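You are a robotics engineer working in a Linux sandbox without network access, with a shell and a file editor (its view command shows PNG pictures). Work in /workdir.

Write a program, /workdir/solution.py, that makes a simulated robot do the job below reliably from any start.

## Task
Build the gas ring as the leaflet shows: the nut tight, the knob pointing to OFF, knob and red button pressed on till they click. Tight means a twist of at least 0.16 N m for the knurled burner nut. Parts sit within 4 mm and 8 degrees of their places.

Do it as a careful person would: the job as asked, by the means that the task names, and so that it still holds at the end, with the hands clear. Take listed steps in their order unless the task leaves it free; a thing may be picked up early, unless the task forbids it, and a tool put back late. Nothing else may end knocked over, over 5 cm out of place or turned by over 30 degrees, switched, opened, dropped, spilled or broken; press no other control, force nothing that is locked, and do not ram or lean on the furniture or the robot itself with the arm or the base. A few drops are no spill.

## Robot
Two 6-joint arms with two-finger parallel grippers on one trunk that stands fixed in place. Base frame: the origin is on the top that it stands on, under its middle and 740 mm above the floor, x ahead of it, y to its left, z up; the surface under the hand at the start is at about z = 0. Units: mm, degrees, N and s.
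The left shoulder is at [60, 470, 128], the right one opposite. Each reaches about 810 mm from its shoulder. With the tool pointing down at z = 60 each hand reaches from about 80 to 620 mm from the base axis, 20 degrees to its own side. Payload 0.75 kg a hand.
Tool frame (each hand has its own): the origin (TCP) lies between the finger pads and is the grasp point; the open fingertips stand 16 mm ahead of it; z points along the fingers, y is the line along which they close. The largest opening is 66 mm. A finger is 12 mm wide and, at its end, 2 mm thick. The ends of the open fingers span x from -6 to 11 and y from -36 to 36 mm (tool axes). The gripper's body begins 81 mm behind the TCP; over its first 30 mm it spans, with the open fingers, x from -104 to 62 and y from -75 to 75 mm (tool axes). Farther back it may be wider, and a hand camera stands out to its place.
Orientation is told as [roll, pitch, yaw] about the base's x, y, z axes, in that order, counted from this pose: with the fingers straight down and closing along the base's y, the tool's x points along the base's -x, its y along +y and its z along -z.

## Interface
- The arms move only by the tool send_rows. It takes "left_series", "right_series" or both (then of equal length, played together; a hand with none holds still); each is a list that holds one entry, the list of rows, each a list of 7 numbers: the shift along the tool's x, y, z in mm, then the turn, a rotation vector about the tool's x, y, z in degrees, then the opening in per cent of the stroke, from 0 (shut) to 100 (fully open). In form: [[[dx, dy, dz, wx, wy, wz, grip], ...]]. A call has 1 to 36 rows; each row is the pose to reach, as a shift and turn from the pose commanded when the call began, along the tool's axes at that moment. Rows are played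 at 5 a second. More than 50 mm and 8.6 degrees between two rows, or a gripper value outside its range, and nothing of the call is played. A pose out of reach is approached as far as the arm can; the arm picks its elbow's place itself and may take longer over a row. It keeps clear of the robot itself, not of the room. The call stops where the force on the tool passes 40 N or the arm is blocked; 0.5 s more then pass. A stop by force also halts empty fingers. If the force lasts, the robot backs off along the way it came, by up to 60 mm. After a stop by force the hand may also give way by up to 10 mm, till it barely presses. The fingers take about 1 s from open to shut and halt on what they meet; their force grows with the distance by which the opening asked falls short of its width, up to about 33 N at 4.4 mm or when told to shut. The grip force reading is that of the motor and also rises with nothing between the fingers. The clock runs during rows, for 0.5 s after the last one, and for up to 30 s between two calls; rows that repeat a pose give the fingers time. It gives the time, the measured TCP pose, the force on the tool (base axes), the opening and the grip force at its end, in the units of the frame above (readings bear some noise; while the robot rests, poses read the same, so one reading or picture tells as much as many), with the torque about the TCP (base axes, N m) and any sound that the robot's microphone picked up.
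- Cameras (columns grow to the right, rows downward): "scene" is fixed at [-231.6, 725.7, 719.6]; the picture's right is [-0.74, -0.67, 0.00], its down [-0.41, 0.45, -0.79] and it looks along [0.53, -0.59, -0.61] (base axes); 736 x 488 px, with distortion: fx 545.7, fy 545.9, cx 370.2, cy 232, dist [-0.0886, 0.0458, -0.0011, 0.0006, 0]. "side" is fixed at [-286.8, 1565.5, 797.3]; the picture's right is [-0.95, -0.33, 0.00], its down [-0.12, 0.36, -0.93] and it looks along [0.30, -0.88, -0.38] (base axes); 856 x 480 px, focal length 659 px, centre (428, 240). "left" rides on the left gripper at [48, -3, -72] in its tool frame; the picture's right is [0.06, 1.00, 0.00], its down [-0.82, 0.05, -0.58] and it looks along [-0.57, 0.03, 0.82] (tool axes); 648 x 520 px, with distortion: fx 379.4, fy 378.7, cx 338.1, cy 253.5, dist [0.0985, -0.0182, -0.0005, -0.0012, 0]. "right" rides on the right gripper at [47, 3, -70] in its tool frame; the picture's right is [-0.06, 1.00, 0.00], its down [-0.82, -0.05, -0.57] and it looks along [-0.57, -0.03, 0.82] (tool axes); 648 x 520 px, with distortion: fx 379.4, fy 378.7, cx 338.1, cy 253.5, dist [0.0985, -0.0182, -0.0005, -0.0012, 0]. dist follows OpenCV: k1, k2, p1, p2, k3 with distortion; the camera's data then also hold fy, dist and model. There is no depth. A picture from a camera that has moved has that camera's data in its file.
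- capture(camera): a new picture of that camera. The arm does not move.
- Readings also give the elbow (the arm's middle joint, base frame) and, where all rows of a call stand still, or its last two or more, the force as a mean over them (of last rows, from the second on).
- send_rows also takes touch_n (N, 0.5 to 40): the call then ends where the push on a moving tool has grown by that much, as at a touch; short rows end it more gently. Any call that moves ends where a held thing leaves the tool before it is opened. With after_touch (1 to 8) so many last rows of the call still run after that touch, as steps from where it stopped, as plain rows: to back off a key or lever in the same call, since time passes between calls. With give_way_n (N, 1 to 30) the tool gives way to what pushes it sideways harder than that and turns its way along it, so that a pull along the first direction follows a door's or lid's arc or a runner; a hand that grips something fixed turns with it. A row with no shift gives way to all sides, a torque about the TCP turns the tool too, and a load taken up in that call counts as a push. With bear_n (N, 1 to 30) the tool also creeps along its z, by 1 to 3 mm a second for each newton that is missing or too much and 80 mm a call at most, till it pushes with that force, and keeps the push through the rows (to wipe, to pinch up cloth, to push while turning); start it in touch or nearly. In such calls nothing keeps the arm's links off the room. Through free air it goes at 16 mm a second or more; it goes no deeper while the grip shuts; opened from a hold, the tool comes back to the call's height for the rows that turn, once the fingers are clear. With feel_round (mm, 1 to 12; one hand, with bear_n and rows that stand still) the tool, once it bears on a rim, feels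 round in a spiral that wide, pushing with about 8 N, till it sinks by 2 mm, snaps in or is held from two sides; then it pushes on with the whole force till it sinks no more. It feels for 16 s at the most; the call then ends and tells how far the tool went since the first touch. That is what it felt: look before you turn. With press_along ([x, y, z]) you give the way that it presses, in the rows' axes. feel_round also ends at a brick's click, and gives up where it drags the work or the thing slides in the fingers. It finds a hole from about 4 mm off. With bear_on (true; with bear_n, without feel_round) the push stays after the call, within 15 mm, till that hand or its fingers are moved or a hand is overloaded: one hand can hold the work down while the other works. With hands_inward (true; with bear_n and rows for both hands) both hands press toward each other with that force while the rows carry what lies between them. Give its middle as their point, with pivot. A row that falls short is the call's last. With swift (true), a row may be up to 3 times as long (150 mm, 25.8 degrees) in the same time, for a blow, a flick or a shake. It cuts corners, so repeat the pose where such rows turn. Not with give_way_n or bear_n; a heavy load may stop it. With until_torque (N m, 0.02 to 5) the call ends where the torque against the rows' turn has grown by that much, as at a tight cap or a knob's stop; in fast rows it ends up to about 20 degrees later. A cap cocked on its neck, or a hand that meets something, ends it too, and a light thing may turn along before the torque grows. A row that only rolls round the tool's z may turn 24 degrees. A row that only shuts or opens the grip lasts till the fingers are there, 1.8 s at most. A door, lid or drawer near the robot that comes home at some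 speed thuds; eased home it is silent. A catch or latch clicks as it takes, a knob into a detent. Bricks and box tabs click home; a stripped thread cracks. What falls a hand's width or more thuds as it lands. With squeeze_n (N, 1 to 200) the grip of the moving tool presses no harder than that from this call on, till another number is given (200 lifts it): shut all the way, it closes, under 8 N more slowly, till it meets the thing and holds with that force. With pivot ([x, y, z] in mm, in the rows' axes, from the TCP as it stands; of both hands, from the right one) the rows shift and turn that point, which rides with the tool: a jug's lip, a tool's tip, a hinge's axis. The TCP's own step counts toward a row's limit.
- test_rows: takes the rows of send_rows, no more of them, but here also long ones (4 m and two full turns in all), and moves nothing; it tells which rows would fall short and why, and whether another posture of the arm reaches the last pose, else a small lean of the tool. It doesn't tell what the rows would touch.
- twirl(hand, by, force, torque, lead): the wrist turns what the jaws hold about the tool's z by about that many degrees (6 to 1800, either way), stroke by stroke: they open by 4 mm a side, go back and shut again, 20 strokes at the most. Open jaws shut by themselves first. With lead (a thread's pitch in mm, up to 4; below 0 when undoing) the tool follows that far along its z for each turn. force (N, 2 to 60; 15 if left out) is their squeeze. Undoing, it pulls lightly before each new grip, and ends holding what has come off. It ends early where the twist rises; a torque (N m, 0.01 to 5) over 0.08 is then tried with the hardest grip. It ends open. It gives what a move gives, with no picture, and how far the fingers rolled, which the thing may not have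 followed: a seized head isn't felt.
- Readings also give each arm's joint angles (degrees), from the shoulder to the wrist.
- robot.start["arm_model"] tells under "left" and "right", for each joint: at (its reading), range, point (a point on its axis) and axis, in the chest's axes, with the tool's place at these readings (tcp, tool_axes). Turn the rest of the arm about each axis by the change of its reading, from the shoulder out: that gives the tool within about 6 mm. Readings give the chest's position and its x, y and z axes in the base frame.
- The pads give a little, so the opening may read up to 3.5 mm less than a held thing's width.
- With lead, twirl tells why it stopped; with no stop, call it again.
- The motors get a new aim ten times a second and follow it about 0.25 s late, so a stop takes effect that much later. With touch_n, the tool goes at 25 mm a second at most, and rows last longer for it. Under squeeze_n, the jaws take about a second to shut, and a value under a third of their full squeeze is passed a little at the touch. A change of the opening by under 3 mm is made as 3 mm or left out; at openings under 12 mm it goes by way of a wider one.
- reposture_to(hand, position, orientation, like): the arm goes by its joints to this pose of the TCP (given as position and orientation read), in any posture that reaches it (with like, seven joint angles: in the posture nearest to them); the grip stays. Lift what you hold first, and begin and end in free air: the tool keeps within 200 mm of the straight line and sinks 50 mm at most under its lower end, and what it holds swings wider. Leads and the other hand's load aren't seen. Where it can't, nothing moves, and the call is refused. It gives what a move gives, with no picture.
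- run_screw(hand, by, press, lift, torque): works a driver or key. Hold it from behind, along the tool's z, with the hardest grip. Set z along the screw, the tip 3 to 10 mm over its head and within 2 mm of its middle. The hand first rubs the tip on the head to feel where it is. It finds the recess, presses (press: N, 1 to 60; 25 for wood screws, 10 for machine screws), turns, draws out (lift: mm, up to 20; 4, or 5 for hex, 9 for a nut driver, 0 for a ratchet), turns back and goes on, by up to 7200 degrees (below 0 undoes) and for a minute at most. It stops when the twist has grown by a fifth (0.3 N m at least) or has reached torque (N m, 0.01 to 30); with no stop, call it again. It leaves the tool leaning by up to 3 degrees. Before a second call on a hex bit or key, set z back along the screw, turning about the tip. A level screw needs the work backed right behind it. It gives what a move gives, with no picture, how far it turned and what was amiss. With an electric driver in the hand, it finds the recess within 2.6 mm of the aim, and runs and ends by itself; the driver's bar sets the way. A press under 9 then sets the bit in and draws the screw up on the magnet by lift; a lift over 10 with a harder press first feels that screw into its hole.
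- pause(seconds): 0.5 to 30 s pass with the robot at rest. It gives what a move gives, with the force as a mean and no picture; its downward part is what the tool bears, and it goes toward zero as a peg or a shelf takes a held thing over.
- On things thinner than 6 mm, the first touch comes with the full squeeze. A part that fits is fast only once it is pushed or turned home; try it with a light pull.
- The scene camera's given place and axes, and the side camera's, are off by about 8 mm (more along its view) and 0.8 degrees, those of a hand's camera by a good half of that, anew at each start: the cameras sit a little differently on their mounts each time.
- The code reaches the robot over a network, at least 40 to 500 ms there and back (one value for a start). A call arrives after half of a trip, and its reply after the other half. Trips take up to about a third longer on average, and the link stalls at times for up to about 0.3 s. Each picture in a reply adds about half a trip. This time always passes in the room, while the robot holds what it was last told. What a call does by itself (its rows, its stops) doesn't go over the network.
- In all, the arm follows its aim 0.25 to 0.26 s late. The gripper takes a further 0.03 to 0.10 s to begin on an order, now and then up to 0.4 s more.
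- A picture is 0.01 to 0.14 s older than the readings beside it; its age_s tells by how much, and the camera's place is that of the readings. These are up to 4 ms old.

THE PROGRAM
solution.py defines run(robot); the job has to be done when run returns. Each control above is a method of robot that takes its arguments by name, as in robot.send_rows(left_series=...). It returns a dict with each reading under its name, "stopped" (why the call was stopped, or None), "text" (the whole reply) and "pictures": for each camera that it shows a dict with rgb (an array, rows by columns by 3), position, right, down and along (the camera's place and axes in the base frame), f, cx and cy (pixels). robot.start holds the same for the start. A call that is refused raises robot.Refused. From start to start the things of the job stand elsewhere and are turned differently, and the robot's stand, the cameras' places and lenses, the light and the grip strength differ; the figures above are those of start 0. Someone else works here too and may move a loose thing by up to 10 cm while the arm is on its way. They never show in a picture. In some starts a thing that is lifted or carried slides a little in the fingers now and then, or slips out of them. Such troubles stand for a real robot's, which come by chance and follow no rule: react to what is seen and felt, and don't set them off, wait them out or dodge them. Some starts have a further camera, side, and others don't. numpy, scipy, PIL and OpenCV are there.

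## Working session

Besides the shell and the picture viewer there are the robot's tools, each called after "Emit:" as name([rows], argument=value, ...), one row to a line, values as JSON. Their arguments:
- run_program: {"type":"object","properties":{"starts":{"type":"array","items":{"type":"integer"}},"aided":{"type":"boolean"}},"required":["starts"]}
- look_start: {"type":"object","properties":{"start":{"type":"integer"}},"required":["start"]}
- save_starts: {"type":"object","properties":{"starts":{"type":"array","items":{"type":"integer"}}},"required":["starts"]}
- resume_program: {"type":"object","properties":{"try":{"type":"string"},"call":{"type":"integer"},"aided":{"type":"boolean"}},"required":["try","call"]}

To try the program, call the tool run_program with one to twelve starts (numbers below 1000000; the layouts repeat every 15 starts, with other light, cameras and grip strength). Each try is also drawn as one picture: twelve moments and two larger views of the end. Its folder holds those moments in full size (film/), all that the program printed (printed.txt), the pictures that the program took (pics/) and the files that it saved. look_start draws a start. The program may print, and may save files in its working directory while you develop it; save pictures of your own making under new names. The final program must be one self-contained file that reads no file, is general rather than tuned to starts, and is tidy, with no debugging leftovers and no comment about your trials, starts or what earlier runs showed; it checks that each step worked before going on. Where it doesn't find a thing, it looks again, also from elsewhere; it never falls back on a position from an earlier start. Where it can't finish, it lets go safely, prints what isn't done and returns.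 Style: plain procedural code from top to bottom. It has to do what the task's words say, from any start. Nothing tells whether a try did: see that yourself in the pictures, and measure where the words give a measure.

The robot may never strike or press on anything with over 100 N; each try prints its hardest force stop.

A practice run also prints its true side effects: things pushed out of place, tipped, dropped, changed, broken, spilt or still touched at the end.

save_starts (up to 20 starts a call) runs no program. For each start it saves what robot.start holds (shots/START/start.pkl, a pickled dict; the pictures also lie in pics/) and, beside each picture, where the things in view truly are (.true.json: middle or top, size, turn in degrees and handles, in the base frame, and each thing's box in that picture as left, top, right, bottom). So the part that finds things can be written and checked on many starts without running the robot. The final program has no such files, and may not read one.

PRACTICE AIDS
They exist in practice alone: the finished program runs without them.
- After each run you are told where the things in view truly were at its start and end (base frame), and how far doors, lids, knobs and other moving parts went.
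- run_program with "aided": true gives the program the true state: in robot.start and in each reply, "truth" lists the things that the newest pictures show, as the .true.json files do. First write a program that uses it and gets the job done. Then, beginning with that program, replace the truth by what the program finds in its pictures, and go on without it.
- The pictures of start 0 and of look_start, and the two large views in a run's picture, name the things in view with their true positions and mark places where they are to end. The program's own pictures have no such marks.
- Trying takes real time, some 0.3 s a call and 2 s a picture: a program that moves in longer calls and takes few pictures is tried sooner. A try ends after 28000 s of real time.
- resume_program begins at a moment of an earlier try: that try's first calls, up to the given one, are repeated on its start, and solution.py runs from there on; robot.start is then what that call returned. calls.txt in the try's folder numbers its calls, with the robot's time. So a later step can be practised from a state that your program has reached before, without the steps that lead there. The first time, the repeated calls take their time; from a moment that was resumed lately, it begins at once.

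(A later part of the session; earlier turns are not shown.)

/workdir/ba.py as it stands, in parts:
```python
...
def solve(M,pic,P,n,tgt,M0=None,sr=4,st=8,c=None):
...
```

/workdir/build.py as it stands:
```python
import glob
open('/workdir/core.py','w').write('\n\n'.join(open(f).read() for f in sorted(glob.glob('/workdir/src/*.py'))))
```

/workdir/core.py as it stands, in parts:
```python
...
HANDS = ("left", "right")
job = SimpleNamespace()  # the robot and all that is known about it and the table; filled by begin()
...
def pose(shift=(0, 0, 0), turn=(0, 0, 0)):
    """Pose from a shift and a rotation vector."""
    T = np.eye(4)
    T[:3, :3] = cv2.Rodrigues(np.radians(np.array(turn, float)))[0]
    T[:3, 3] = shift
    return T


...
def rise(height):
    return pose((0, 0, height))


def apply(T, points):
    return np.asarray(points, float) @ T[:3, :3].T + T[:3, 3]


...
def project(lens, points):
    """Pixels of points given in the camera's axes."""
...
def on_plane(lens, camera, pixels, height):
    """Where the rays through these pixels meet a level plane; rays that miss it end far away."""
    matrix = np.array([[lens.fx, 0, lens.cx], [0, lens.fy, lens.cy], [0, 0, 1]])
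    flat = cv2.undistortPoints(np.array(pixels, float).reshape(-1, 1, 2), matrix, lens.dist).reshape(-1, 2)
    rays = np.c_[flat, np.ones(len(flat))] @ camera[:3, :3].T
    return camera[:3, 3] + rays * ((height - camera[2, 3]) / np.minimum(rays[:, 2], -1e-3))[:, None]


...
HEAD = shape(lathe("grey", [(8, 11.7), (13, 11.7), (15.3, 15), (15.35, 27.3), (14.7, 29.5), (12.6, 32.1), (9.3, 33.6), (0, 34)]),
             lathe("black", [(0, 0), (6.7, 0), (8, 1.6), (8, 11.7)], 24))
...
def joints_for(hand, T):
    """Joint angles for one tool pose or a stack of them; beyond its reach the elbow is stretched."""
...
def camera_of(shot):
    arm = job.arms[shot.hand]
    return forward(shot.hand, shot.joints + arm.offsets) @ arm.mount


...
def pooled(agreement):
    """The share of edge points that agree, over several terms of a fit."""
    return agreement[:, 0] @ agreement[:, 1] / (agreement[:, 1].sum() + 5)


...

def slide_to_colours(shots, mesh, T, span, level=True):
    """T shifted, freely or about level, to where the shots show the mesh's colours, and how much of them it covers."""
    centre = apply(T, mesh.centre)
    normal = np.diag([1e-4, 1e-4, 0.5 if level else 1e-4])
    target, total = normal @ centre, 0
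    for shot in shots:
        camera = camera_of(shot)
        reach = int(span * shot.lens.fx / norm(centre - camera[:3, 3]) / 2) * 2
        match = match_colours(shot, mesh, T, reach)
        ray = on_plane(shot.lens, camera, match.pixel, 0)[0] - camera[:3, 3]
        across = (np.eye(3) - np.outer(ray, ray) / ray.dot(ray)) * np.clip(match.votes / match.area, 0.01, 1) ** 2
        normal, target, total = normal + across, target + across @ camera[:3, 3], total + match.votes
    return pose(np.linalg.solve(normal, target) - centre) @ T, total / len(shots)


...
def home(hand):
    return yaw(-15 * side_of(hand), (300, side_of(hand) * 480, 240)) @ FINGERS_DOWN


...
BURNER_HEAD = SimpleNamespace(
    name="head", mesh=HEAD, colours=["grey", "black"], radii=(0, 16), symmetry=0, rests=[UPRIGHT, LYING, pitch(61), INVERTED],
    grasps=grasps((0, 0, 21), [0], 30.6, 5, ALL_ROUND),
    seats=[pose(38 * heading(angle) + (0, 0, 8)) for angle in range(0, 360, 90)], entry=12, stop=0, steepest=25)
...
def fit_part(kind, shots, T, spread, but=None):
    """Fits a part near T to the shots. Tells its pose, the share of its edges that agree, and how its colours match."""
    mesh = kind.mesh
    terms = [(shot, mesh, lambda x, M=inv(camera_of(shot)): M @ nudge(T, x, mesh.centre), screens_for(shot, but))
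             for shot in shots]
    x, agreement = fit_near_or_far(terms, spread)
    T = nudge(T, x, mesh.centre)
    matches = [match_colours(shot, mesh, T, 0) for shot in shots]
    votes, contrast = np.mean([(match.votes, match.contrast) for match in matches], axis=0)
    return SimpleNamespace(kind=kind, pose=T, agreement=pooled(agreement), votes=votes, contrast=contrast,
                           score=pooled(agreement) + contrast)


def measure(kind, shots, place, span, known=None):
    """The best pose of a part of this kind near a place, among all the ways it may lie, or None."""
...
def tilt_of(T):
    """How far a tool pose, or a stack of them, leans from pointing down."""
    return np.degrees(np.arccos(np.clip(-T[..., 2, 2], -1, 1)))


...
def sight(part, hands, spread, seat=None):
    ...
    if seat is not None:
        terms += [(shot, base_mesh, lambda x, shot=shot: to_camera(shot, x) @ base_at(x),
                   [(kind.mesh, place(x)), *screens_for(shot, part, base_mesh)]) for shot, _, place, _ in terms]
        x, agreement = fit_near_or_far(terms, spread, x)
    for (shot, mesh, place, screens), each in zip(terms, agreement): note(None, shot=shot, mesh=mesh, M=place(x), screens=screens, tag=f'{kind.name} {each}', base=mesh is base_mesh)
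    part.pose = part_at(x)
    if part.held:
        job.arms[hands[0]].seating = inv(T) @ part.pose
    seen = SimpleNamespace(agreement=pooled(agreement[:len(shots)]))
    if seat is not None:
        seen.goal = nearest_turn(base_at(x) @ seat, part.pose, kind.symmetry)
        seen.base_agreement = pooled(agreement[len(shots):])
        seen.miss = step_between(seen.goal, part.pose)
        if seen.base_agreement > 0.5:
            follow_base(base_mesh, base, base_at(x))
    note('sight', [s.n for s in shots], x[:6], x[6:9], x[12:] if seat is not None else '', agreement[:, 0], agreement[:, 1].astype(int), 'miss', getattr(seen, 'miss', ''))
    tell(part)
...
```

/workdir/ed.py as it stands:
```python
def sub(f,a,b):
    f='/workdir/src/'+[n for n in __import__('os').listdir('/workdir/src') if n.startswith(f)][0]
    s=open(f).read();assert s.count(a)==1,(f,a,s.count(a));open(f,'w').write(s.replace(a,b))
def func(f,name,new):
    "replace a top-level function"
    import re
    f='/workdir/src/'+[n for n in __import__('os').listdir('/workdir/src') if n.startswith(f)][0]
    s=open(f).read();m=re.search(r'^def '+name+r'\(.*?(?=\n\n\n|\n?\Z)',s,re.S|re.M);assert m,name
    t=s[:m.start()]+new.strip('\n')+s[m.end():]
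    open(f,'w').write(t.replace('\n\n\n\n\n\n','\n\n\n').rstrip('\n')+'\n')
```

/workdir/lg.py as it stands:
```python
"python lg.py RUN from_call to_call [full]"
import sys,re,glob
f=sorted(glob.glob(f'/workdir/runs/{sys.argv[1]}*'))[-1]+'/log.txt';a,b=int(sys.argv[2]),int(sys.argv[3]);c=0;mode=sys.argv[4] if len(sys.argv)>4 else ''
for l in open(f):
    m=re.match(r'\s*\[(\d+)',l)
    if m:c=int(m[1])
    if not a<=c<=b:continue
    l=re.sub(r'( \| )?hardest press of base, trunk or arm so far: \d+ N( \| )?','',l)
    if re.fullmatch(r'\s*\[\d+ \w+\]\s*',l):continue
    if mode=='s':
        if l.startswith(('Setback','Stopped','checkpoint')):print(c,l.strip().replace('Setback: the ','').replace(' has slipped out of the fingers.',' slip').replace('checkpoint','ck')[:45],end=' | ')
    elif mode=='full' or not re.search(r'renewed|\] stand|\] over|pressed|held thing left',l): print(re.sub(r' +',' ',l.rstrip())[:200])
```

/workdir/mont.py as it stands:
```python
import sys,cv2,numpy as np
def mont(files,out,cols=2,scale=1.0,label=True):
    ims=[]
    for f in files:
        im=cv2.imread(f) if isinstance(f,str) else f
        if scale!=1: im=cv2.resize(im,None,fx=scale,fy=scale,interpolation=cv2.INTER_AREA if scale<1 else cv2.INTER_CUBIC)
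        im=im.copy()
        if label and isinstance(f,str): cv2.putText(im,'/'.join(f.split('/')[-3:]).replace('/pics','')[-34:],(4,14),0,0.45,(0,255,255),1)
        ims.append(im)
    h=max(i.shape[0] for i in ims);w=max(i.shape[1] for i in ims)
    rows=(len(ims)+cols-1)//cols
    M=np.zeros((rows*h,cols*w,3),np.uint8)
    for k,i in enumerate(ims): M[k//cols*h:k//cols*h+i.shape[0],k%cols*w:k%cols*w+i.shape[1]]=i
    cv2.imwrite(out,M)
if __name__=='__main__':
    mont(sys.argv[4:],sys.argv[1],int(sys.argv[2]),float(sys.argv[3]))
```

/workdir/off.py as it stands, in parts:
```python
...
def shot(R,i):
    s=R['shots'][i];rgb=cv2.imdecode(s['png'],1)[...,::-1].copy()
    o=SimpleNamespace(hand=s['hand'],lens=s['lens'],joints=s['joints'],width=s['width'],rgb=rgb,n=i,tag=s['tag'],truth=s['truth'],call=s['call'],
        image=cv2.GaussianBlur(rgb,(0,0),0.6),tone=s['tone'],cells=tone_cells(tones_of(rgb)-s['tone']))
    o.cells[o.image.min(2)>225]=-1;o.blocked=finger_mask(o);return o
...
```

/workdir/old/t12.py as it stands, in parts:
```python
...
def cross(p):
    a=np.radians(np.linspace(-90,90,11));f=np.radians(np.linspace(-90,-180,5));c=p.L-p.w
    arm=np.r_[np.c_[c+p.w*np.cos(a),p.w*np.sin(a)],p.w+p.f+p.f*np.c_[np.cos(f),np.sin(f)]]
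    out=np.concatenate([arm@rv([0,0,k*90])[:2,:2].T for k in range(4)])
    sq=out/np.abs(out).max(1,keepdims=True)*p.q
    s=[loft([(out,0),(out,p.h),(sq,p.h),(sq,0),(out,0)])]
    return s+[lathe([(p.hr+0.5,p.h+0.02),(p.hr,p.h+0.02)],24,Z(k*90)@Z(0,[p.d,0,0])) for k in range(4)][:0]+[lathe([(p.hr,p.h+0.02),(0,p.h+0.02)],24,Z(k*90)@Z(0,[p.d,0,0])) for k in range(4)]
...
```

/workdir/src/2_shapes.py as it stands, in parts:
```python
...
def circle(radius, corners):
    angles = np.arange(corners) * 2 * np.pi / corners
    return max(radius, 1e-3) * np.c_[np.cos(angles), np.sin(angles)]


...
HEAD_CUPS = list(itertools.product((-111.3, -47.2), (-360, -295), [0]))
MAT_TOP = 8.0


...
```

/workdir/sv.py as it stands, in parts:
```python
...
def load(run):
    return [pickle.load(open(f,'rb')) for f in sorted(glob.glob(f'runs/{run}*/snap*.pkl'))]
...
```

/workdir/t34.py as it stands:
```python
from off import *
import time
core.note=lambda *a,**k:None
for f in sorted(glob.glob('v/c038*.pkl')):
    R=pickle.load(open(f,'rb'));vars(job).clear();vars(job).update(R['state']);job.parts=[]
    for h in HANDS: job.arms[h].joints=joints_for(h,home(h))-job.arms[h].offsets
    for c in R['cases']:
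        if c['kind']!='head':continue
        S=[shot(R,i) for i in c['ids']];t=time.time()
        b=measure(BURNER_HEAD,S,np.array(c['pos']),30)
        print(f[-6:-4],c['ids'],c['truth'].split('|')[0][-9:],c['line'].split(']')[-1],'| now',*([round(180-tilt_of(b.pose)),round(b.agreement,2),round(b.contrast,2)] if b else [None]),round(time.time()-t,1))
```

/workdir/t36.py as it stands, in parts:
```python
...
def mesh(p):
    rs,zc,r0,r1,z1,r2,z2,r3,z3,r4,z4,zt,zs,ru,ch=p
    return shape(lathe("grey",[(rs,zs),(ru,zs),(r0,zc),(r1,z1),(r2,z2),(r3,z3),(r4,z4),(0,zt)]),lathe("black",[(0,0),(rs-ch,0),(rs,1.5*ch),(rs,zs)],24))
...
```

View /workdir/v/a.png

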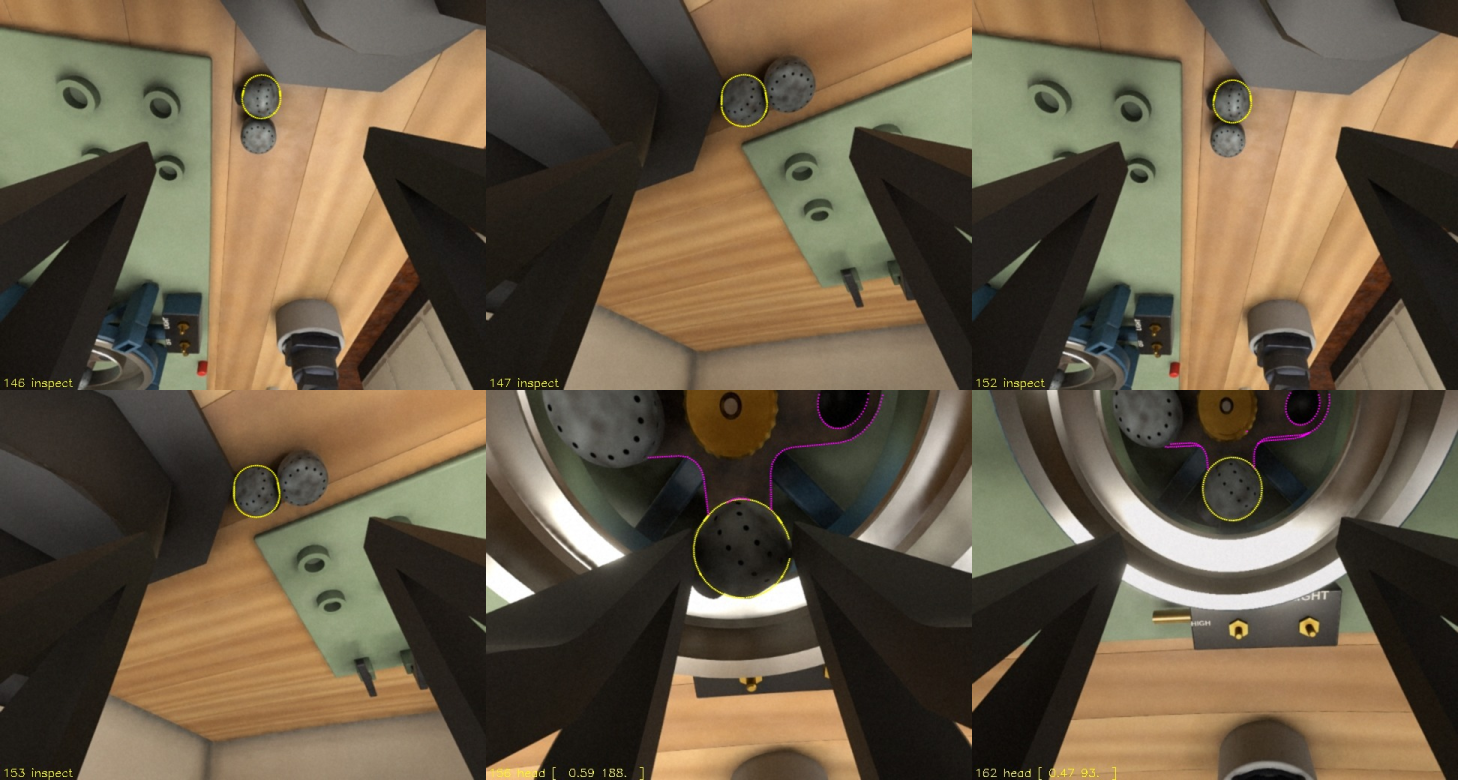

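```bash
cd /workdir && export OMP_NUM_THREADS=1 && cat > t38.py <<'EOF'
from off import *
core.note=lambda *a,**k:None
def dots(s,T):
    M=inv(camera_of(s))@T;c=apply(M,(0,0,22.5));k=s.lens.fx/c[2];size=int(1.3*k)*2+3
    g=np.log(np.float32(s.image).sum(2)+30);d=cv2.morphologyEx(cv2.GaussianBlur(g,(0,0),0.25*k),cv2.MORPH_BLACKHAT,np.ones((size,size)))
    pk=(d==cv2.dilate(d,np.ones((size,size))))&(d>0.05)&~s.blocked
    px=np.argwhere(pk)[:,::-1];w=d[pk];cam=camera_of(s)
    rays=(on_plane(s.lens,cam,px,0)-cam[:3,3])@cam[:3,:3];rays/=norm(rays,axis=1,keepdims=True)
    off=norm(np.cross(rays,c),axis=1);m=off<13
    p=rays[m]*(rays[m]@c-np.sqrt(15.7**2-off[m]**2))[:,None]-c
    return np.degrees(np.arccos(p@M[:3,2]/15.7)),w[m]
im=np.zeros((800,1400,3),np.uint8)
for f in sorted(glob.glob('v/c03[89]*.pkl')):
    R=pickle.load(open(f,'rb'));vars(job).clear();vars(job).update(R['state']);job.parts=[]
    for h in HANDS: job.arms[h].joints=joints_for(h,home(h))-job.arms[h].offsets
    for c in R['cases']:
        if c['kind']!='head':continue
        tt=float(c['truth'].split('|')[0].split()[-1])
        S=[shot(R,i) for i in c['ids']];b=measure(BURNER_HEAD,S,np.array(c['pos']),30);my=180-tilt_of(b.pose)
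        if abs(my-tt)>12: print(f,c['ids'],tt,my);continue
        for s in S+[shot(R,i) for i in c['near']]:
            near=all(s is not q for q in S);T=fit_part(BURNER_HEAD,[s],b.pose,[3,3,1.5,1,1,2]).pose if near else b.pose
            for a,w in zip(*dots(s,T)): cv2.circle(im,(int(a*7.5),int(399-min(w,1.3)*300)+400*near),1,(0,255,0) if tt==0 else (0,0,255) if tt==180 else (255,200,0),-1)
for a in range(0,181,10): cv2.putText(im,str(a),(int(a*7.5)-8,12),0,0.4,(255,255,255))
cv2.imwrite('v/a.png',im)
EOF
python t38.py
```

```text
v/c038_start49.pkl [175, 176, 177] 131.0 99.84117792687357
v/c039_start64.pkl [146, 147] 62.0 2.0964343967311265
v/c039_start64.pkl [152, 153] 62.0 1.1610173841996243Traceback (most recent call last):
  File "/workdir/t38.py", line 19, in <module>
    S=[shot(R,i) for i in c['ids']];b=measure(BURNER_HEAD,S,np.array(c['pos']),30);my=180-tilt_of(b.pose)
                                                                                                  ^^^^^^
AttributeError: 'NoneType' object has no attribute 'pose'
```

View /workdir/v/a.png

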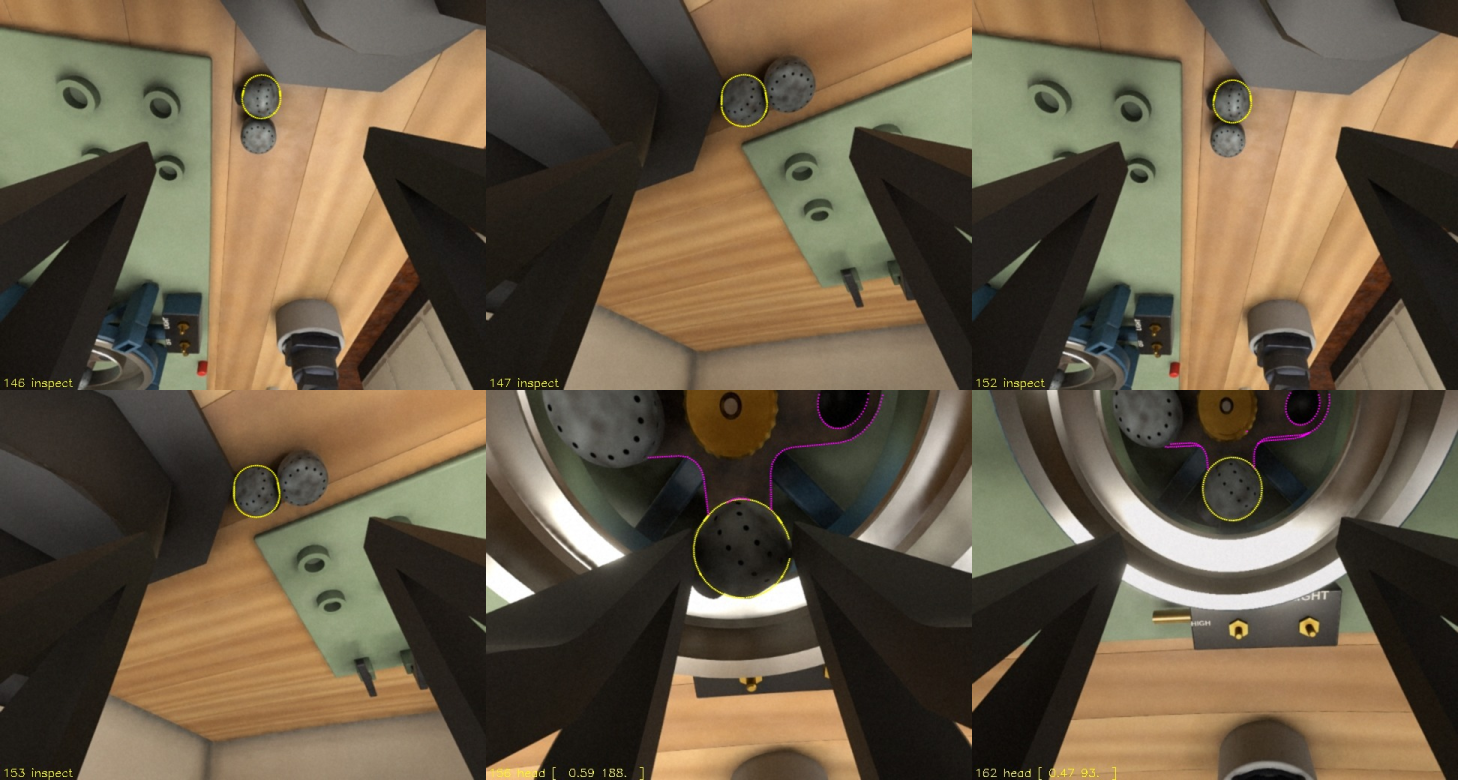

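```bash
cd /workdir && export OMP_NUM_THREADS=1 && sed -i "s/;my=180-tilt_of(b.pose)/;my=180-tilt_of(b.pose) if b else 999/" t38.py && python t38.py
```

```text
v/c038_start49.pkl [175, 176, 177] 131.0 99.84117792687357
v/c039_start64.pkl [146, 147] 62.0 2.0964343967311265
v/c039_start64.pkl [152, 153] 62.0 1.1610173841996243
v/c039_start66.pkl [129, 130] 90.0 999
v/c039_start70.pkl [273, 274] 0.0 999
v/c039_start70.pkl [275, 276] 0.0 999
v/c039_start70.pkl [277, 278] 0.0 999
v/c039_start70.pkl [289, 290] 0.0 999
```

View /workdir/v/a.png

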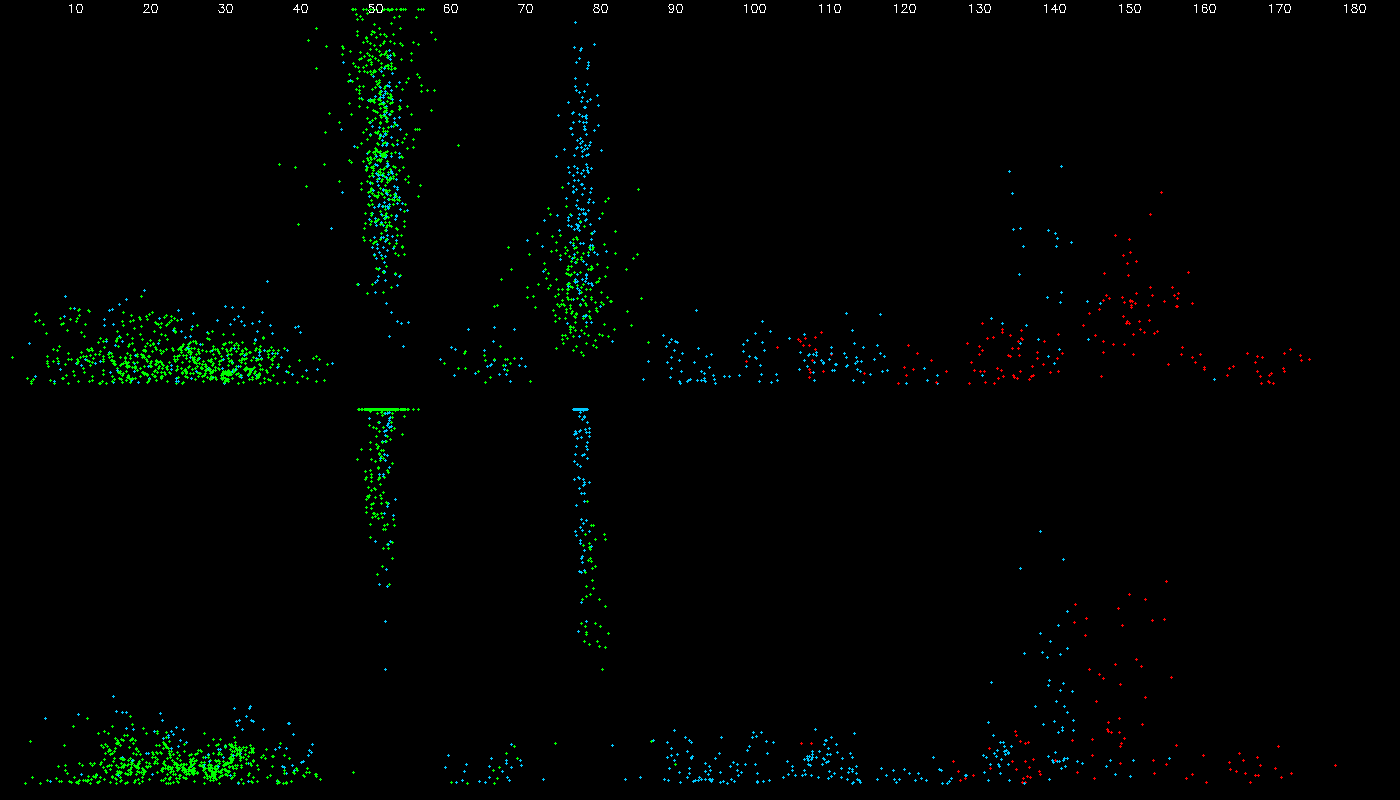

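```bash
cd /workdir && export OMP_NUM_THREADS=1 && python - <<'EOF'
from ed import *
func('1','on_plane','''
def rays_through(lens, pixels):
    """Unit vectors in the camera's axes."""
    matrix = np.array([[lens.fx, 0, lens.cx], [0, lens.fy, lens.cy], [0, 0, 1]])
    flat = cv2.undistortPoints(np.array(pixels, float).reshape(-1, 1, 2), matrix, lens.dist).reshape(-1, 2)
    return np.c_[flat, np.ones(len(flat))] / np.sqrt(1 + (flat ** 2).sum(1, keepdims=True))
''')
sub('4','''        ray = on_plane(shot.lens, camera, match.pixel, 0)[0] - camera[:3, 3]
        across = (np.eye(3) - np.outer(ray, ray) / ray.dot(ray))''','''        ray = camera[:3, :3] @ rays_through(shot.lens, match.pixel)[0]
        across = (np.eye(3) - np.outer(ray, ray))''')
sub('4','''    return pose(np.linalg.solve(normal, target) - centre) @ T, total / len(shots)
''','''    T = pose(np.linalg.solve(normal, target) - centre) @ T
    return T, total / len(shots) * ports_agree(shots, mesh, T)
''')
sub('4','def slide_to_colours(','''def ports_agree(shots, mesh, T):
    """A head's outline is nearly round from any side, so its tilt shows best in its two rings of dark ports. Returns
    the share of the dark dots on it that lie on these rings, and 1 for any other mesh."""
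    stray, total = 0.0, 0.5
    for shot in shots if mesh is HEAD else []:
        M = inv(camera_of(shot)) @ T @ rise(CAP_HEIGHT)
        centre, scale = M[:3, 3], shot.lens.fx / max(M[2, 3], 60)
        corner = np.maximum(project(shot.lens, centre) - 20 * scale, 0).astype(int)
        window = tuple(slice(first, first + int(40 * scale)) for first in corner[::-1])
        if shot.blocked[window].all():
            continue
        kernel = np.ones((int(1.3 * scale) * 2 + 3,) * 2)
        light = cv2.GaussianBlur(np.log(np.float32(shot.image[window]).sum(2) + 30), (0, 0), scale / 4)
        dark = cv2.morphologyEx(light, cv2.MORPH_BLACKHAT, kernel) * ~shot.blocked[window]
        dots = dark == cv2.dilate(dark, kernel)
        rays = rays_through(shot.lens, np.argwhere(dots)[:, ::-1] + corner)
        aside = np.minimum(norm(np.cross(rays, centre), axis=1), CAP_RADIUS)
        points = rays * (rays @ centre - np.sqrt(CAP_RADIUS ** 2 - aside ** 2))[:, None] - centre
        angles = np.degrees(np.arccos(np.clip(points @ M[:3, 2] / CAP_RADIUS, -1, 1)))
        weights = np.clip(dark[dots] - 0.3, 0, 0.5) * (aside < 13) * (angles < 130)
        stray += weights @ np.clip((np.abs(angles[:, None] - PORT_ANGLES).min(1) - 5) / 5, 0, 1)
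        total += weights.sum()
    return 1 - stray / total


def slide_to_colours(''')
sub('2','MAT_TOP = 8.0','''MAT_TOP = 8.0
CAP_HEIGHT, CAP_RADIUS, PORT_ANGLES = 22.5, 15.7, (51, 77.5)  # a head's cap as a ball, and its ports counted from the top''')
sub('7','''    votes, contrast = np.mean([(match.votes, match.contrast) for match in matches], axis=0)
    return SimpleNamespace(kind=kind, pose=T, agreement=pooled(agreement), votes=votes, contrast=contrast,
                           score=pooled(agreement) + contrast)''','''    votes, contrast = np.mean([(match.votes, match.contrast) for match in matches], axis=0)
    agreement, votes = np.array([pooled(agreement), votes]) * ports_agree(shots, mesh, T)
    return SimpleNamespace(kind=kind, pose=T, agreement=agreement, votes=votes, contrast=contrast, score=agreement + contrast)''')
sub('9','agreement=pooled(agreement[:len(shots)]))','agreement=pooled(agreement[:len(shots)]) * ports_agree(shots, kind.mesh, part.pose))')
EOF
grep -n on_plane src/*.py; python build.py; sed -i "s/c038\*/c03[89]*/; s/^        print(f.*/        tt=float(c['truth'].split('|')[0].split()[-1]);print(f[-6:-4],c['ids'][0],int(tt),'|',*([round(180-tilt_of(b.pose)),round(b.agreement,2),round(ports_agree(S,HEAD,b.pose),2)] if b else [None]),end=';  ')/" t34.py; time python t34.py; python lg.py 039_start70 1104 1200 | cut -c1-150
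```

```text
45 102 0 | 1 0.93 1.0;  45 108 61 | 61 0.93 1.0;  45 122 90 | 90 0.83 1.0;  45 139 0 | 2 0.7 1.0;  45 147 61 | 60 0.82 0.98;  45 164 0 | 1 0.75 1.0;  45 193 0 | 5 0.48 0.73;  45 207 0 | 1 0.69 0.89;  45 252 0 | 3 0.59 0.89;  45 434 0 | 3 0.64 0.93;  46 99 0 | 1 0.73 0.98;  46 113 180 | 180 0.8 1.0;  46 129 0 | 2 0.82 1.0;  46 137 180 | 180 0.83 1.0;  46 154 0 | 2 0.8 1.0;  46 170 61 | 63 0.89 1.0;  46 179 61 | 62 0.9 1.0;  46 192 180 | 179 0.78 1.0;  46 198 61 | 61 0.89 0.99;  46 234 90 | 90 0.8 1.0;  49 93 0 | 1 0.92 1.0;  49 99 90 | 90 0.84 1.0;  49 115 0 | 0 0.85 1.0;  49 123 0 | 1 0.89 1.0;  49 136 0 | 1 0.87 1.0;  49 142 0 | 3 0.89 1.0;  49 154 62 | 62 0.94 1.0;  49 162 180 | 179 0.81 1.0;  49 175 131 | None;  54 93 0 | 2 0.93 1.0;  54 107 61 | 62 0.82 0.99;  54 113 62 | 63 0.85 1.0;  54 119 62 | 63 0.87 1.0;  54 125 62 | 63 0.88 1.0;  54 129 0 | 2 0.96 1.0;  54 135 90 | 90 0.83 1.0;  54 151 0 | 1 0.95 1.0;  61 81 0 | 2 0.92 1.0;  61 93 0 | 2 0.92 1.0;  61 105 180 | 179 0.84 1.0;  61 121 0 | 0 0.83 1.0;  64 93 0 | 2 0.92 0.99;  64 105 0 | 1 0.93 1.0;  64 117 0 | 1 0.88 1.0;  64 146 62 | None;  64 152 62 | 63 0.89 1.0;  64 164 0 | 5 0.7 0.91;  66 75 0 | 1 0.93 1.0;  66 87 0 | 0 0.92 1.0;  66 101 90 | 91 0.88 0.99;  66 117 0 | 3 0.78 0.96;  66 129 90 | None;  66 135 90 | 90 0.81 1.0;  70 75 0 | 2 0.92 1.0;  70 87 0 | 2 0.96 1.0;  70 101 90 | 91 0.94 1.0;  70 117 0 | 2 0.86 0.99;  70 129 0 | 1 0.87 1.0;  70 273 0 | None;  70 275 0 | None;  70 277 0 | None;  70 289 0 | None;   [1104 send_rows] heard: snap
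checkpoint 13 call 1109
[1124] review head 0.72 [ 4.8 -0.4 0.3 -0.2 0.2 0.1]
[1134]#273 inspect head [325.9 81. 53.9] 2.15 0.80 0.69
 truth 322 82 69 yaw -81.0 tilt 0 | mine [321. 83.1 70.9] -9.3 2.2
[1134] review button 0.86 [-0.1 -0.8 -2.5 -0.1 -0.5 0. ]
[1134] review head 0.83 [-0.9 -3.8 -0.7 0.4 -0.1 -0.4]
[1134] review head 0.78 [ 0.9 5.4 -0.7 -0.4 0.3 -0. ]
[1140]#275 inspect head [283.6 48.5 53.3] 0.90 0.78 0.65
 truth 280 50 69 yaw -85.0 tilt 0 | mine [278.9 51.1 70.3] -172.1 0.9
[1140] review knob 0.81 [ 0.4 -0.3 -3.6 -0.1 -0.8 -0.2]
[1140] review head 0.77 [-3.7 0.3 -0.6 -0. 0.5 0.4]
[1140] review support 0.92 [ 0.4 -1.8 -0.1 -1.1 -0.8 -0.3]
[1140] review support 0.80 [ 0.32 0.49 -0.38 0.62 -0.58 -0.53]
[1140] review support 0.76 [-0.01 -0.97 -0.33 -0.38 -0.71 0.04]
[1140] review support 0.87 [ 0.5 -0.6 -0.8 1.3 -0. 0.1]
[1146]#277 inspect head [326.7 80.4 53.8] 1.76 0.82 0.68
 truth 322 82 69 yaw -81.0 tilt 0 | mine [321.4 82.9 70.8] -9.3 1.8
[1146] plan 20 left 4.30 11.73
[1150]#279 before grip [ 0.28 0.15 0.12 -0.24 -0.16 -0.03] 0.82 0.78
[1154]#280 before grip [-0.28 -0.41 -0.07 -0.28 -0.16 0.03] 0.79 0.78
[1157] grip 29.30 [ 0.23 0.56 0.05 -0.02 -0.15 0.1 ]
[1166] sight [281, 282] [-0.9 -0.1 3.1 -0.5 6.5 0.1] [0.29 0.21 0.01] [ 4. 0.9 -0.5 0.1 -0. -5.9] [0.66 0.55 0.64 0.52] [178 99 216 93] miss [-5.2 -1.
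 truth 318 82 110 yaw -83.0 tilt 2 | mine [317.4 82.9 109.1] 38.7 6.5
[1169] sight [283, 284] [ 1. -0.1 -2.3 -0.4 -4.9 0.1] [0.46 0.25 0.42] [ 0.46 0.72 0.21 -0.01 -0.04 -0.81] [0.91 0.73 0.64 0.41] [161 96 199 90] miss 
 truth 320 81 95 yaw -83.0 tilt 5 | mine [318.9 82.4 96.6] 38.5 4.8
[1173] mouth [-0.2 -0.3 5.5 0.1 0.1 -0.1] F [ 1.1 -1.4 1.4] w 29.30
[1174] down [ 0.1 -1.2 1. -0. 0.1 0. ] F [ 0.8 -0.7 2.8] w 29.30
[1176] sight [285, 286] [-0.08 0.04 0.06 0.04 -0.1 -0.02] [ 0.42 0.58 -0.1 ] [ 0.25 -0.49 0.38 0.04 0.01 -0.31] [0.8 0.8 0.5 0.43] [143 25 133 56] mis
 truth 323 82 69 yaw -83.0 tilt 0 | mine [321.8 83.2 70.5] 38.5 0.6
[1182] sight [287, 288] [ 0.4 -1.2 -1.4 1.1 0.6 0.4] [0.44 0.32 0.22] [ 0.12 -0.57 -0.05 0.06 -0.05 -0.1 ] [0.85 0.89 0.73 0.37] [118 47 142 70] miss 
 truth 323 82 69 yaw -83.0 tilt 0 | mine [321.8 82.9 70.6] 37.8 1.3
checkpoint 12 call 1182
[1191]#289 inspect head [284. 48.6 53.4] 1.83 0.78 0.65
 truth 280 50 69 yaw -85.0 tilt 0 | mine [278.9 50.9 70.3] -172.7 1.8
checkpoint 13 call 1191
The gas ring is built.
real	0m40.482s
user	0m38.165s
sys	0m0.527s
```

```bash
cd /workdir && python lg.py 039_start70 603 720 | cut -c1-215 | grep -v "before grip"; echo; python lg.py 039_start71 520 640 | cut -c1-215 | grep -v "before grip" | head -24
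```

```text
[612]#141 inspect support [ 423.8 -280.7 8.4] 3.91 0.90 0.74
 truth 388 -276 28 yaw 0.0 tilt 4 | mine [ 387.3 -276.8 28.1] 0.1 3.9
[612] plan 20 right 8.30 48.78
[623] grip 8.40 [ 0.96 -0.1 0.77 0.05 0.05 -0.25]
[632] sight [145, 146] [ 0.36 0.16 0.26 -0.24 0.1 0.03] [-0.69 0.3 -0.4 ] [-1.1 -0.1 0. -0. 0. -0.2] [0.94 0.86 0.5 0.68] [206 143 4 228] miss [ 0.8 -0.9 40.3 -1.1 0.4 -0. ]
 truth 386 103 129 yaw 40.0 tilt 1 | mine [384.6 102.7 129.6] 40.2 1.2
[635] sight [147, 148] [-0.27 0.04 0.58 -0.01 -0.18 0.02] [-0.58 0.36 -0.26] [-0.27 0.25 0.01 -0.08 -0.01 -0.12] [0.96 0.8 0.55 0.65] [204 143 11 191] miss [ 0.5 -0.1 25.6 -0.2 0.4 0.4]
 truth 385 103 115 yaw 40.0 tilt 1 | mine [384.1 103.2 114.5] 40.4 0.5
[642] mouth [ 1.2 0.5 18.6 0.3 -0.3 0.1] F [-0.3 0. 4.2] w 8.40
[643] down [ 4.9 4. 18.7 1.4 -1.6 0.1] F [-1.7 -1.7 11.4] w 8.40
[644] borne [ 3.6 1.9 5.8 0.3 -1.1 0.2] F [-3.3 -2.9 12.7] w 8.40
[646] sight [149, 150] [ 0.5 -0. -0.5 0.2 -7.9 -0.3] [-0.23 -0.04 -0.61] [ 0.43 0.05 0.48 -0.01 0.06 0.32] [0.96 0.67 0.29 0.56] [201 93 7 187] miss [-0.6 -1.2 6.2 -4.9 4.9 0.2]
 truth 387 104 99 yaw 40.0 tilt 6 | mine [385.4 104. 99.1] 40.5 7.0
[649] sight [151, 152] [ 0.16 0.01 -0.5 0.02 0.36 -0.25] [-0.52 -0.01 -0.76] [-0.48 0.27 0.02 -0.01 0.05 -0.23] [0.95 0.67 0.5 0.7 ] [200 123 4 225] miss [-0.4 -1.4 35.8 -4.2 4.8 0.5]
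 truth 387 104 127 yaw 40.0 tilt 6 | mine [385.1 103.7 128. ] 40.6 6.5
[652] sight [153, 154] [ 0.3 0. -0.6 -0. 1. -0.2] [-0.55 0.05 -0.29] [ 0.62 -0.54 0.27 -0.08 0.04 0.06] [0.92 0.75 0.88 0.67] [200 134 8 218] miss [-1.3 3.2 35. 1.2 -0.4 -0.2]
 truth 384 106 122 yaw 40.0 tilt 1 | mine [382.3 105.8 123.3] 40.0 1.2
[656] mouth [ 0.5 0.7 18.7 0.2 -0.2 0.1] F [-1.8 -1.2 7.1] w 8.40
[657] down [ 4.5 4.3 18.7 1.6 -1.8 0.7] F [-1.1 -0.3 13.1] w 8.40
[658] borne [ 3.3 1.6 6.5 0.7 -1.1 0.5] F [0.4 1.7 8.5] w 8.40
[660] sight [155, 156] [ 0.1 -0. 0.5 -0.1 -8.8 -0.1] [-0.12 -0.12 -0.86] [ 0.62 0.33 0.03 0.02 0.04 -0.11] [0.94 0.72 1. 0.58] [193 95 1 191] miss [-1. -1.6 6.7 -5. 5.7 0.5]
 truth 387 104 99 yaw 40.0 tilt 6 | mine [386. 103.5 99.6] 40.6 7.6
[663] sight [157, 158] [ 0.1 0.1 -0.5 -0.1 3.2 -0.5] [-0.48 0.15 -0.52] [-0.34 -0.42 -0.5 -0.05 0.03 0.03] [0.95 0.68 1. 0.7 ] [199 127 3 211] miss [-0.5 -1.5 33.5 -3.9 2.7 0.8]
 truth 386 103 124 yaw 41.0 tilt 4 | mine [384.9 102.5 124.2] 40.9 4.8
[666] sight [159, 160] [-0.17 0.02 0.45 0.16 -0.84 -0.1 ] [-0.34 0.1 -0.91] [-0.28 0.4 -0.49 -0. 0.03 -0.08] [0.98 0.62 0.88 0.57] [194 124 8 200] miss [ 0.1 -0.7 32.1 -0.3 0.6 0. ]
 truth 385 103 120 yaw 40.0 tilt 1 | mine [384. 102.6 120.6] 40.1 0.7
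[673] mouth [ 0.6 0.2 21.8 0.3 -0.2 -0.1] F [-0.8 -0.3 5.1] w 8.40
 [674 send_rows] the right tool went since the first touch: [-6.6, 8.1, 1.3]
[674] felt [-6.3 8.8 23.1 1.3 0.1 0.7] F [-0.1 6.2 10.7] w 8.40
[676] sight [161, 162] [-0.31 0.03 0.64 -0.16 -0.75 -0.55] [-0.7 0.46 -0.71] [-0.27 0.92 0.05 0.03 0.05 0.1 ] [0.99 0.56 0.86 0.61] [194 124 7 163] miss [-5.8 7.6 22. 0.4 0.3 0.6]
 truth 379 111 110 yaw 40.0 tilt 3 | mine [377.9 111.3 110.6] 40.7 0.6
[679] sight [163, 164] [ 0.8 0.1 -1.8 -0.2 2.8 -0.3] [-0.67 -0.02 -0.03] [ 0.7 -1.4 0.4 -0.1 0. -0. ] [0.93 0.58 1. 0.62] [200 118 5 191] miss [-4.2 6.1 36.2 1.4 -2.4 1.3]
 truth 381 108 122 yaw 41.0 tilt 2 | mine [379.4 107.7 123.6] 41.4 2.7
[682] sight [165, 166] [-0.6 0.1 1.2 -0.1 -2.2 -0.4] [-0.47 0.34 -0.72] [-0.09 0.94 -0.29 0.01 0.03 0.06] [0.98 0.6 0. 0.74] [194 122 1 202] miss [ 3.2 -5. 33.8 -2.6 0.5 0.4]
 truth 389 100 122 yaw 40.0 tilt 1 | mine [387.5 99.3 123.3] 40.5 2.6
[686] mouth [ 0.7 2.2 23.1 0.6 -0.6 0.5] F [-0.7 0.6 12.1] w 8.40
[693] mouth [ 2.4 2.9 22.9 0.6 -0.6 0.1] F [ 0.6 1.6 13.2] w 8.40
[699] mouth [ 1.1 2.3 23.3 0.7 -0.8 0.4] F [-0.8 -1.8 11.9] w 8.40
 [700 send_rows] the right tool went since the first touch: [6.8, 2.6, 8.2]
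[700] felt [ 9.6 6.3 32.3 3.9 -2.7 -3.9] F [-2.5 1.2 6.7] w 8.40
[702] sight [167, 168] [ 0.5 0. -1.3 0.1 1.9 0.2] [-0.41 -0.23 -0.53] [ 0.11 -0.86 0.1 -0.09 0.02 -0.12] [0.92 0.77 1. 0.65] [200 128 21 204] miss [ 9.5 7.6 33.1 5.6 -3.8 -4. ]
 truth 392 110 117 yaw 36.0 tilt 7 | mine [390.6 110.3 117.9] 35.9 6.7
Setback: the support does not go in.
[716] plan 20 right 4.80 11.20
Setback: the support cannot be passed to the left hand.

[531]#123 inspect support [ 418.5 -278.1 8.6] 3.55 0.88 0.68
 truth 388 -276 28 yaw 0.0 tilt 4 | mine [ 387. -275.6 28.5] 0.2 3.6
[531] plan 20 right 8.34 43.54
[542] grip 8.00 [ 1.5 -0.4 -0.1 0.1 -0. -0.3]
[550] sight [127, 128] [ 0.1 -0. -0.6 0.2 1.3 -0. ] [0.3 0.61 0.11] [-0.47 0.75 0.28 0.05 0.06 0.15] [0.96 0.81 0.23 0.8 ] [215 197 30 163] miss [ 3.2 -5.6 45.7 -0.1 -0.7 -0.5]
 truth 395 79 134 yaw 45.0 tilt 0 | mine [394.9 79.5 134.4] 44.7 0.6
[553] sight [129, 130] [-0.11 0.13 0.3 -0.37 -0.58 -0.22] [0.32 0.69 0.29] [-0.13 0.47 0.71 0.1 0.04 0.18] [0.99 0.78 0.14 0.72] [213 173 21 130] miss [ 0.9 -1.7 24.1 -1.8 0.4 -0.2]
 truth 393 84 114 yaw 45.0 tilt 1 | mine [392.9 84.4 114.2] 45.1 1.7
[558] mouth [ 0.8 0.6 18.6 0.1 -0.2 0.1] F [1.6 0.8 1.9] w 8.00
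[559] down [ 3.9 4.5 18. 1.6 -1.6 0.2] F [-0.8 -0.3 14.7] w 8.40
[560] borne [ 2.9 2.3 5.1 0.7 -0.9 0.1] F [-4.3 -4.3 13.5] w 8.00
[562] sight [131, 132] [ 0. 0. -0.4 -0.6 -8.6 0.2] [0.6 0.3 0.36] [0.12 0.08 0.65 0.03 0.01 0.18] [0.99 0.77 0.36 0.73] [210 115 11 124] miss [-1. -1.6 5.8 -5.3 5.2 -0.6]
 truth 394 85 99 yaw 45.0 tilt 6 | mine [393.1 86.4 99.1] 45.0 7.4
[565] sight [133, 134] [-0. 0. 0. -0.8 1. -0. ] [0.1 1.1 0.2] [-0.45 1.01 0.68 0.13 0.04 -0.18] [0.96 0.91 0.21 0.76] [208 156 24 165] miss [-0.3 -4.7 35.8 -4.8 4. 0.1]
 truth 393 83 129 yaw 45.0 tilt 6 | mine [393. 83.8 128.5] 45.5 6.2
[568] sight [135, 136] [ 0.18 0.06 -0.35 -0.78 0.1 0.06] [0.24 0.93 0.31] [ 0.48 -0.35 0.62 0.07 0.04 -0.02] [0.97 0.96 0. 0.75] [208 152 10 159] miss [-1.9 -3.1 33.6 0.1 -0.3 0. ]
 truth 390 82 123 yaw 45.0 tilt 1 | mine [390. 83.2 122.6] 45.4 0.3
[574] mouth [ 1.2 -0. 18.2 -0.3 -0.2 -0.2] F [-2.5 -3.8 6.7] w 8.00
[575] down [ 4. 3.4 17.8 1. -1.4 0.1] F [-2.3 -2.6 12.3] w 8.40
[576] borne [ 3. 0.9 6.9 0. -0.3 -0.2] F [-0.8 -1.7 3.2] w 8.00
[578] sight [137, 138] [ 1.7 -0.1 -3. 0.2 -1.8 0. ] [ 1. -0.3 1.7] [ 0.2 -0.8 1.4 0. 0. -0.4] [0.9 0.65 0.29 0.52] [206 114 7 118] miss [ 0.9 0.4 9.5 -0.8 1.5 1. ]
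 truth 394 85 101 yaw 46.0 tilt 7 | mine [394. 86.1 100.3] 46.0 1.7
[581] sight [139, 140] [-0.9 0.1 1.5 -0. -3.6 -0.3] [0.7 0.4 1.1] [ 0.8 -1.5 1.5 0. 0. -0.1] [0.95 0.78 0.5 0.75] [206 157 2 158] miss [-1. 1.6 39.6 -3. 3.4 1.1]
 truth 394 86 132 yaw 46.0 tilt 6 | mine [393.6 87.3 132.3] 46.4 4.6
```

```bash
cd /workdir && cat > ins.py <<'EOF'
"python ins.py kind glob : one line per insertion"
import re,glob,sys
num=lambda s:[float(x) for x in s.split()]
for f in sorted(sum((glob.glob(f'runs/{g}*/log.txt') for g in sys.argv[2:]),[])):
    k='';o=''
    for l in open(f):
        if m:=re.search(r' inspect ([a-z ]+) \[',l): k=m[1]
        if k!=sys.argv[1]: continue
        if m:=re.search(r'plan \w+ (\w)\w+ \S+ (\S+)',l): o+=f' {m[1]}{float(m[2]):.0f}'
        if m:=re.search(r'\] (mouth|down|borne|felt) \[(.*?)\] F \[(.*?)\]',l): v=num(m[2]);o+=f' {m[1][0]}({v[0]:.1f},{v[1]:.1f},{v[2]:.1f};{num(m[3])[2]:.0f})'
        if l.startswith(('checkpoint','Setback')) and o: print(f[14:-8],l.split()[1],o[:150]);o=''
EOF
python ins.py support 039 | sort -s -k2,2n
```

```text
61 the  r3 r47
61 the  r48
61 the  r3 r47
61 the  r48
61 the  r2 r47
61 the  r48
61 the  r2 r47
61 the  r47
70 the  r49 m(1.2,0.5,18.6;4) d(4.9,4.0,18.7;11) b(3.6,1.9,5.8;13) m(0.5,0.7,18.7;7) d(4.5,4.3,18.7;13) b(3.3,1.6,6.5;8) m(0.6,0.2,21.8;5) f(-6.3,8.8,23.1;11
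70 the  r11
71 the  r44 m(0.8,0.6,18.6;2) d(3.9,4.5,18.0;15) b(2.9,2.3,5.1;14) m(1.2,-0.0,18.2;7) d(4.0,3.4,17.8;12) b(3.0,0.9,6.9;3) m(0.3,1.6,15.7;1) d(0.5,1.8,7.3;18)
71 the  r17
60 8  r44 m(1.5,0.7,18.7;11) d(0.9,1.3,0.5;2)
61 8  r49 m(1.1,-0.3,17.8;7) d(3.5,2.7,17.8;15) b(2.5,0.6,2.9;3)
62 8  r44 m(-0.4,0.2,16.3;0) d(0.1,0.6,0.4;11)
63 8  r44 m(-0.1,-0.0,18.3;2) d(0.5,-0.1,0.3;1)
64 8  r43 m(1.7,2.5,19.3;10) m(0.6,-0.0,17.6;0) d(1.3,0.4,2.1;1)
65 8  r44 m(1.3,1.5,19.2;12) m(0.5,-0.8,14.7;1) d(0.6,-0.6,-1.2;4)
66 8  r44 m(-0.2,0.6,16.0;2) d(0.2,1.4,1.1;1)
67 8  r48 m(-1.2,2.2,19.8;4) m(0.9,-0.7,18.9;1) d(2.9,0.8,16.9;9) b(2.9,0.8,16.9;6) m(0.5,-0.1,15.3;1) d(0.2,-0.4,1.3;2)
68 8  r44 m(0.6,1.5,17.9;11) d(3.7,4.7,17.7;16) b(3.2,2.4,5.7;12) m(0.1,-0.4,14.1;1) d(-0.6,-1.1,-0.3;1)
69 8  r44 m(0.0,-0.7,12.7;1) d(1.2,-1.1,-0.5;1)
70 8  r45 m(0.3,-1.4,12.9;-1) d(0.6,-1.1,0.8;2)
71 8  r2 m(0.1,0.6,14.4;2) d(0.1,0.6,1.8;2)
60 9  r33 m(-0.1,0.3,18.4;-1) d(-0.1,1.0,0.0;3)
61 9  r44 m(0.9,0.0,15.1;3) d(1.4,-0.6,-0.3;5)
62 9  r49 m(0.8,-0.0,15.8;0) d(0.2,0.1,0.7;1)
63 9  r44 m(-0.8,-0.4,12.5;1) d(-0.8,-0.2,0.4;1)
64 9  r44 m(-0.2,-0.2,12.9;1) d(-0.4,-0.6,-0.1;2)
65 9  r49 m(-1.0,0.7,19.0;4) m(0.1,-0.1,19.3;2) f(-1.0,0.7,0.1;-0)
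66 9  r44 m(-0.8,1.2,18.6;9) d(-1.1,2.5,18.3;20) b(-1.3,2.3,18.4;8) m(0.2,-0.4,15.5;0) d(-0.2,0.9,2.0;2)
67 9  r44 m(-0.3,-0.6,9.5;2) d(-0.4,-0.3,-0.8;4)
68 9  r44 m(-0.7,0.1,17.9;8) d(-1.0,-0.3,0.1;1)
69 9  r44 m(0.0,1.0,18.4;10) d(-0.6,3.1,17.8;19) b(-1.0,2.7,17.8;8) m(0.4,0.3,18.7;4) d(0.4,1.3,18.0;17) b(0.2,1.2,18.1;6) m(-0.0,-1.2,12.7;-1) d(0.1,-0.7,
70 9  r44 m(-0.5,1.3,18.3;14) d(-1.3,3.2,17.9;19) b(-1.6,2.8,18.0;8) m(-0.2,0.4,18.1;12) d(-0.4,1.9,18.0;17) b(-0.8,1.4,17.9;6) m(-1.1,0.5,18.4;7) d(-1.5,2
71 9  r44 m(-0.3,0.4,13.2;0) d(-0.1,0.6,-0.0;1)
60 10  r14 m(-0.0,-0.1,13.9;2) d(-0.1,0.4,-0.1;9)
61 10  r12 m(-0.1,0.4,14.6;1) d(-0.4,1.5,0.5;6)
62 10  r5 m(-0.7,0.2,15.0;2) d(-0.9,0.6,0.5;7)
63 10  r9 m(0.6,-0.3,13.9;1) d(-0.2,-1.0,-0.2;4)
64 10  r14 m(0.0,0.5,14.4;1) d(0.1,0.7,-0.2;5)
65 10  r4 m(-0.4,0.0,12.4;1) d(0.2,-0.5,-0.1;2)
66 10  r5 m(0.3,-0.3,14.8;1) d(-0.3,1.0,0.2;4)
67 10  r4 m(0.2,0.3,14.7;2) d(0.2,0.5,-0.1;3)
68 10  r4 m(0.3,0.3,14.0;2) d(0.5,0.4,-0.3;7)
69 10  r4 m(0.3,-0.3,14.1;0) d(-0.1,-0.4,0.5;4)
70 10  r4 m(0.1,-0.1,13.8;0) d(0.4,-0.1,0.0;9)
71 10  r5 m(-0.1,0.5,15.4;1) d(0.3,0.8,0.0;4)
60 11  r2 m(-0.1,0.4,13.3;0) d(-0.0,0.5,0.3;10)
62 11  r6 m(-0.7,-0.7,16.9;-0) d(-1.2,-0.8,-0.3;14)
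63 11  r7 m(0.1,1.0,17.6;0) d(-0.2,1.1,0.1;9)
64 11  r6 m(-0.2,0.7,17.3;1) d(-0.2,0.3,-0.2;7)
65 11  r7 m(-1.2,1.4,15.7;1) d(-1.1,1.9,2.3;4)
66 11  r6 m(-1.3,0.4,15.3;-1) d(-1.7,0.9,1.8;1)
67 11  r6 m(-0.5,-0.0,15.0;0) d(-0.9,-0.2,-0.4;4)
68 11  r7 m(-1.4,0.6,9.7;2) d(-1.3,0.5,-0.3;15)
69 11  r6 m(0.0,-0.3,18.6;3) d(1.3,0.1,17.7;23) b(0.9,-1.0,-1.2;14)
70 11  r11 m(-0.7,0.1,14.2;1) d(-0.5,0.0,0.8;1)
71 11  r7 m(-0.1,1.2,12.4;2) d(0.1,1.7,0.6;14)
```

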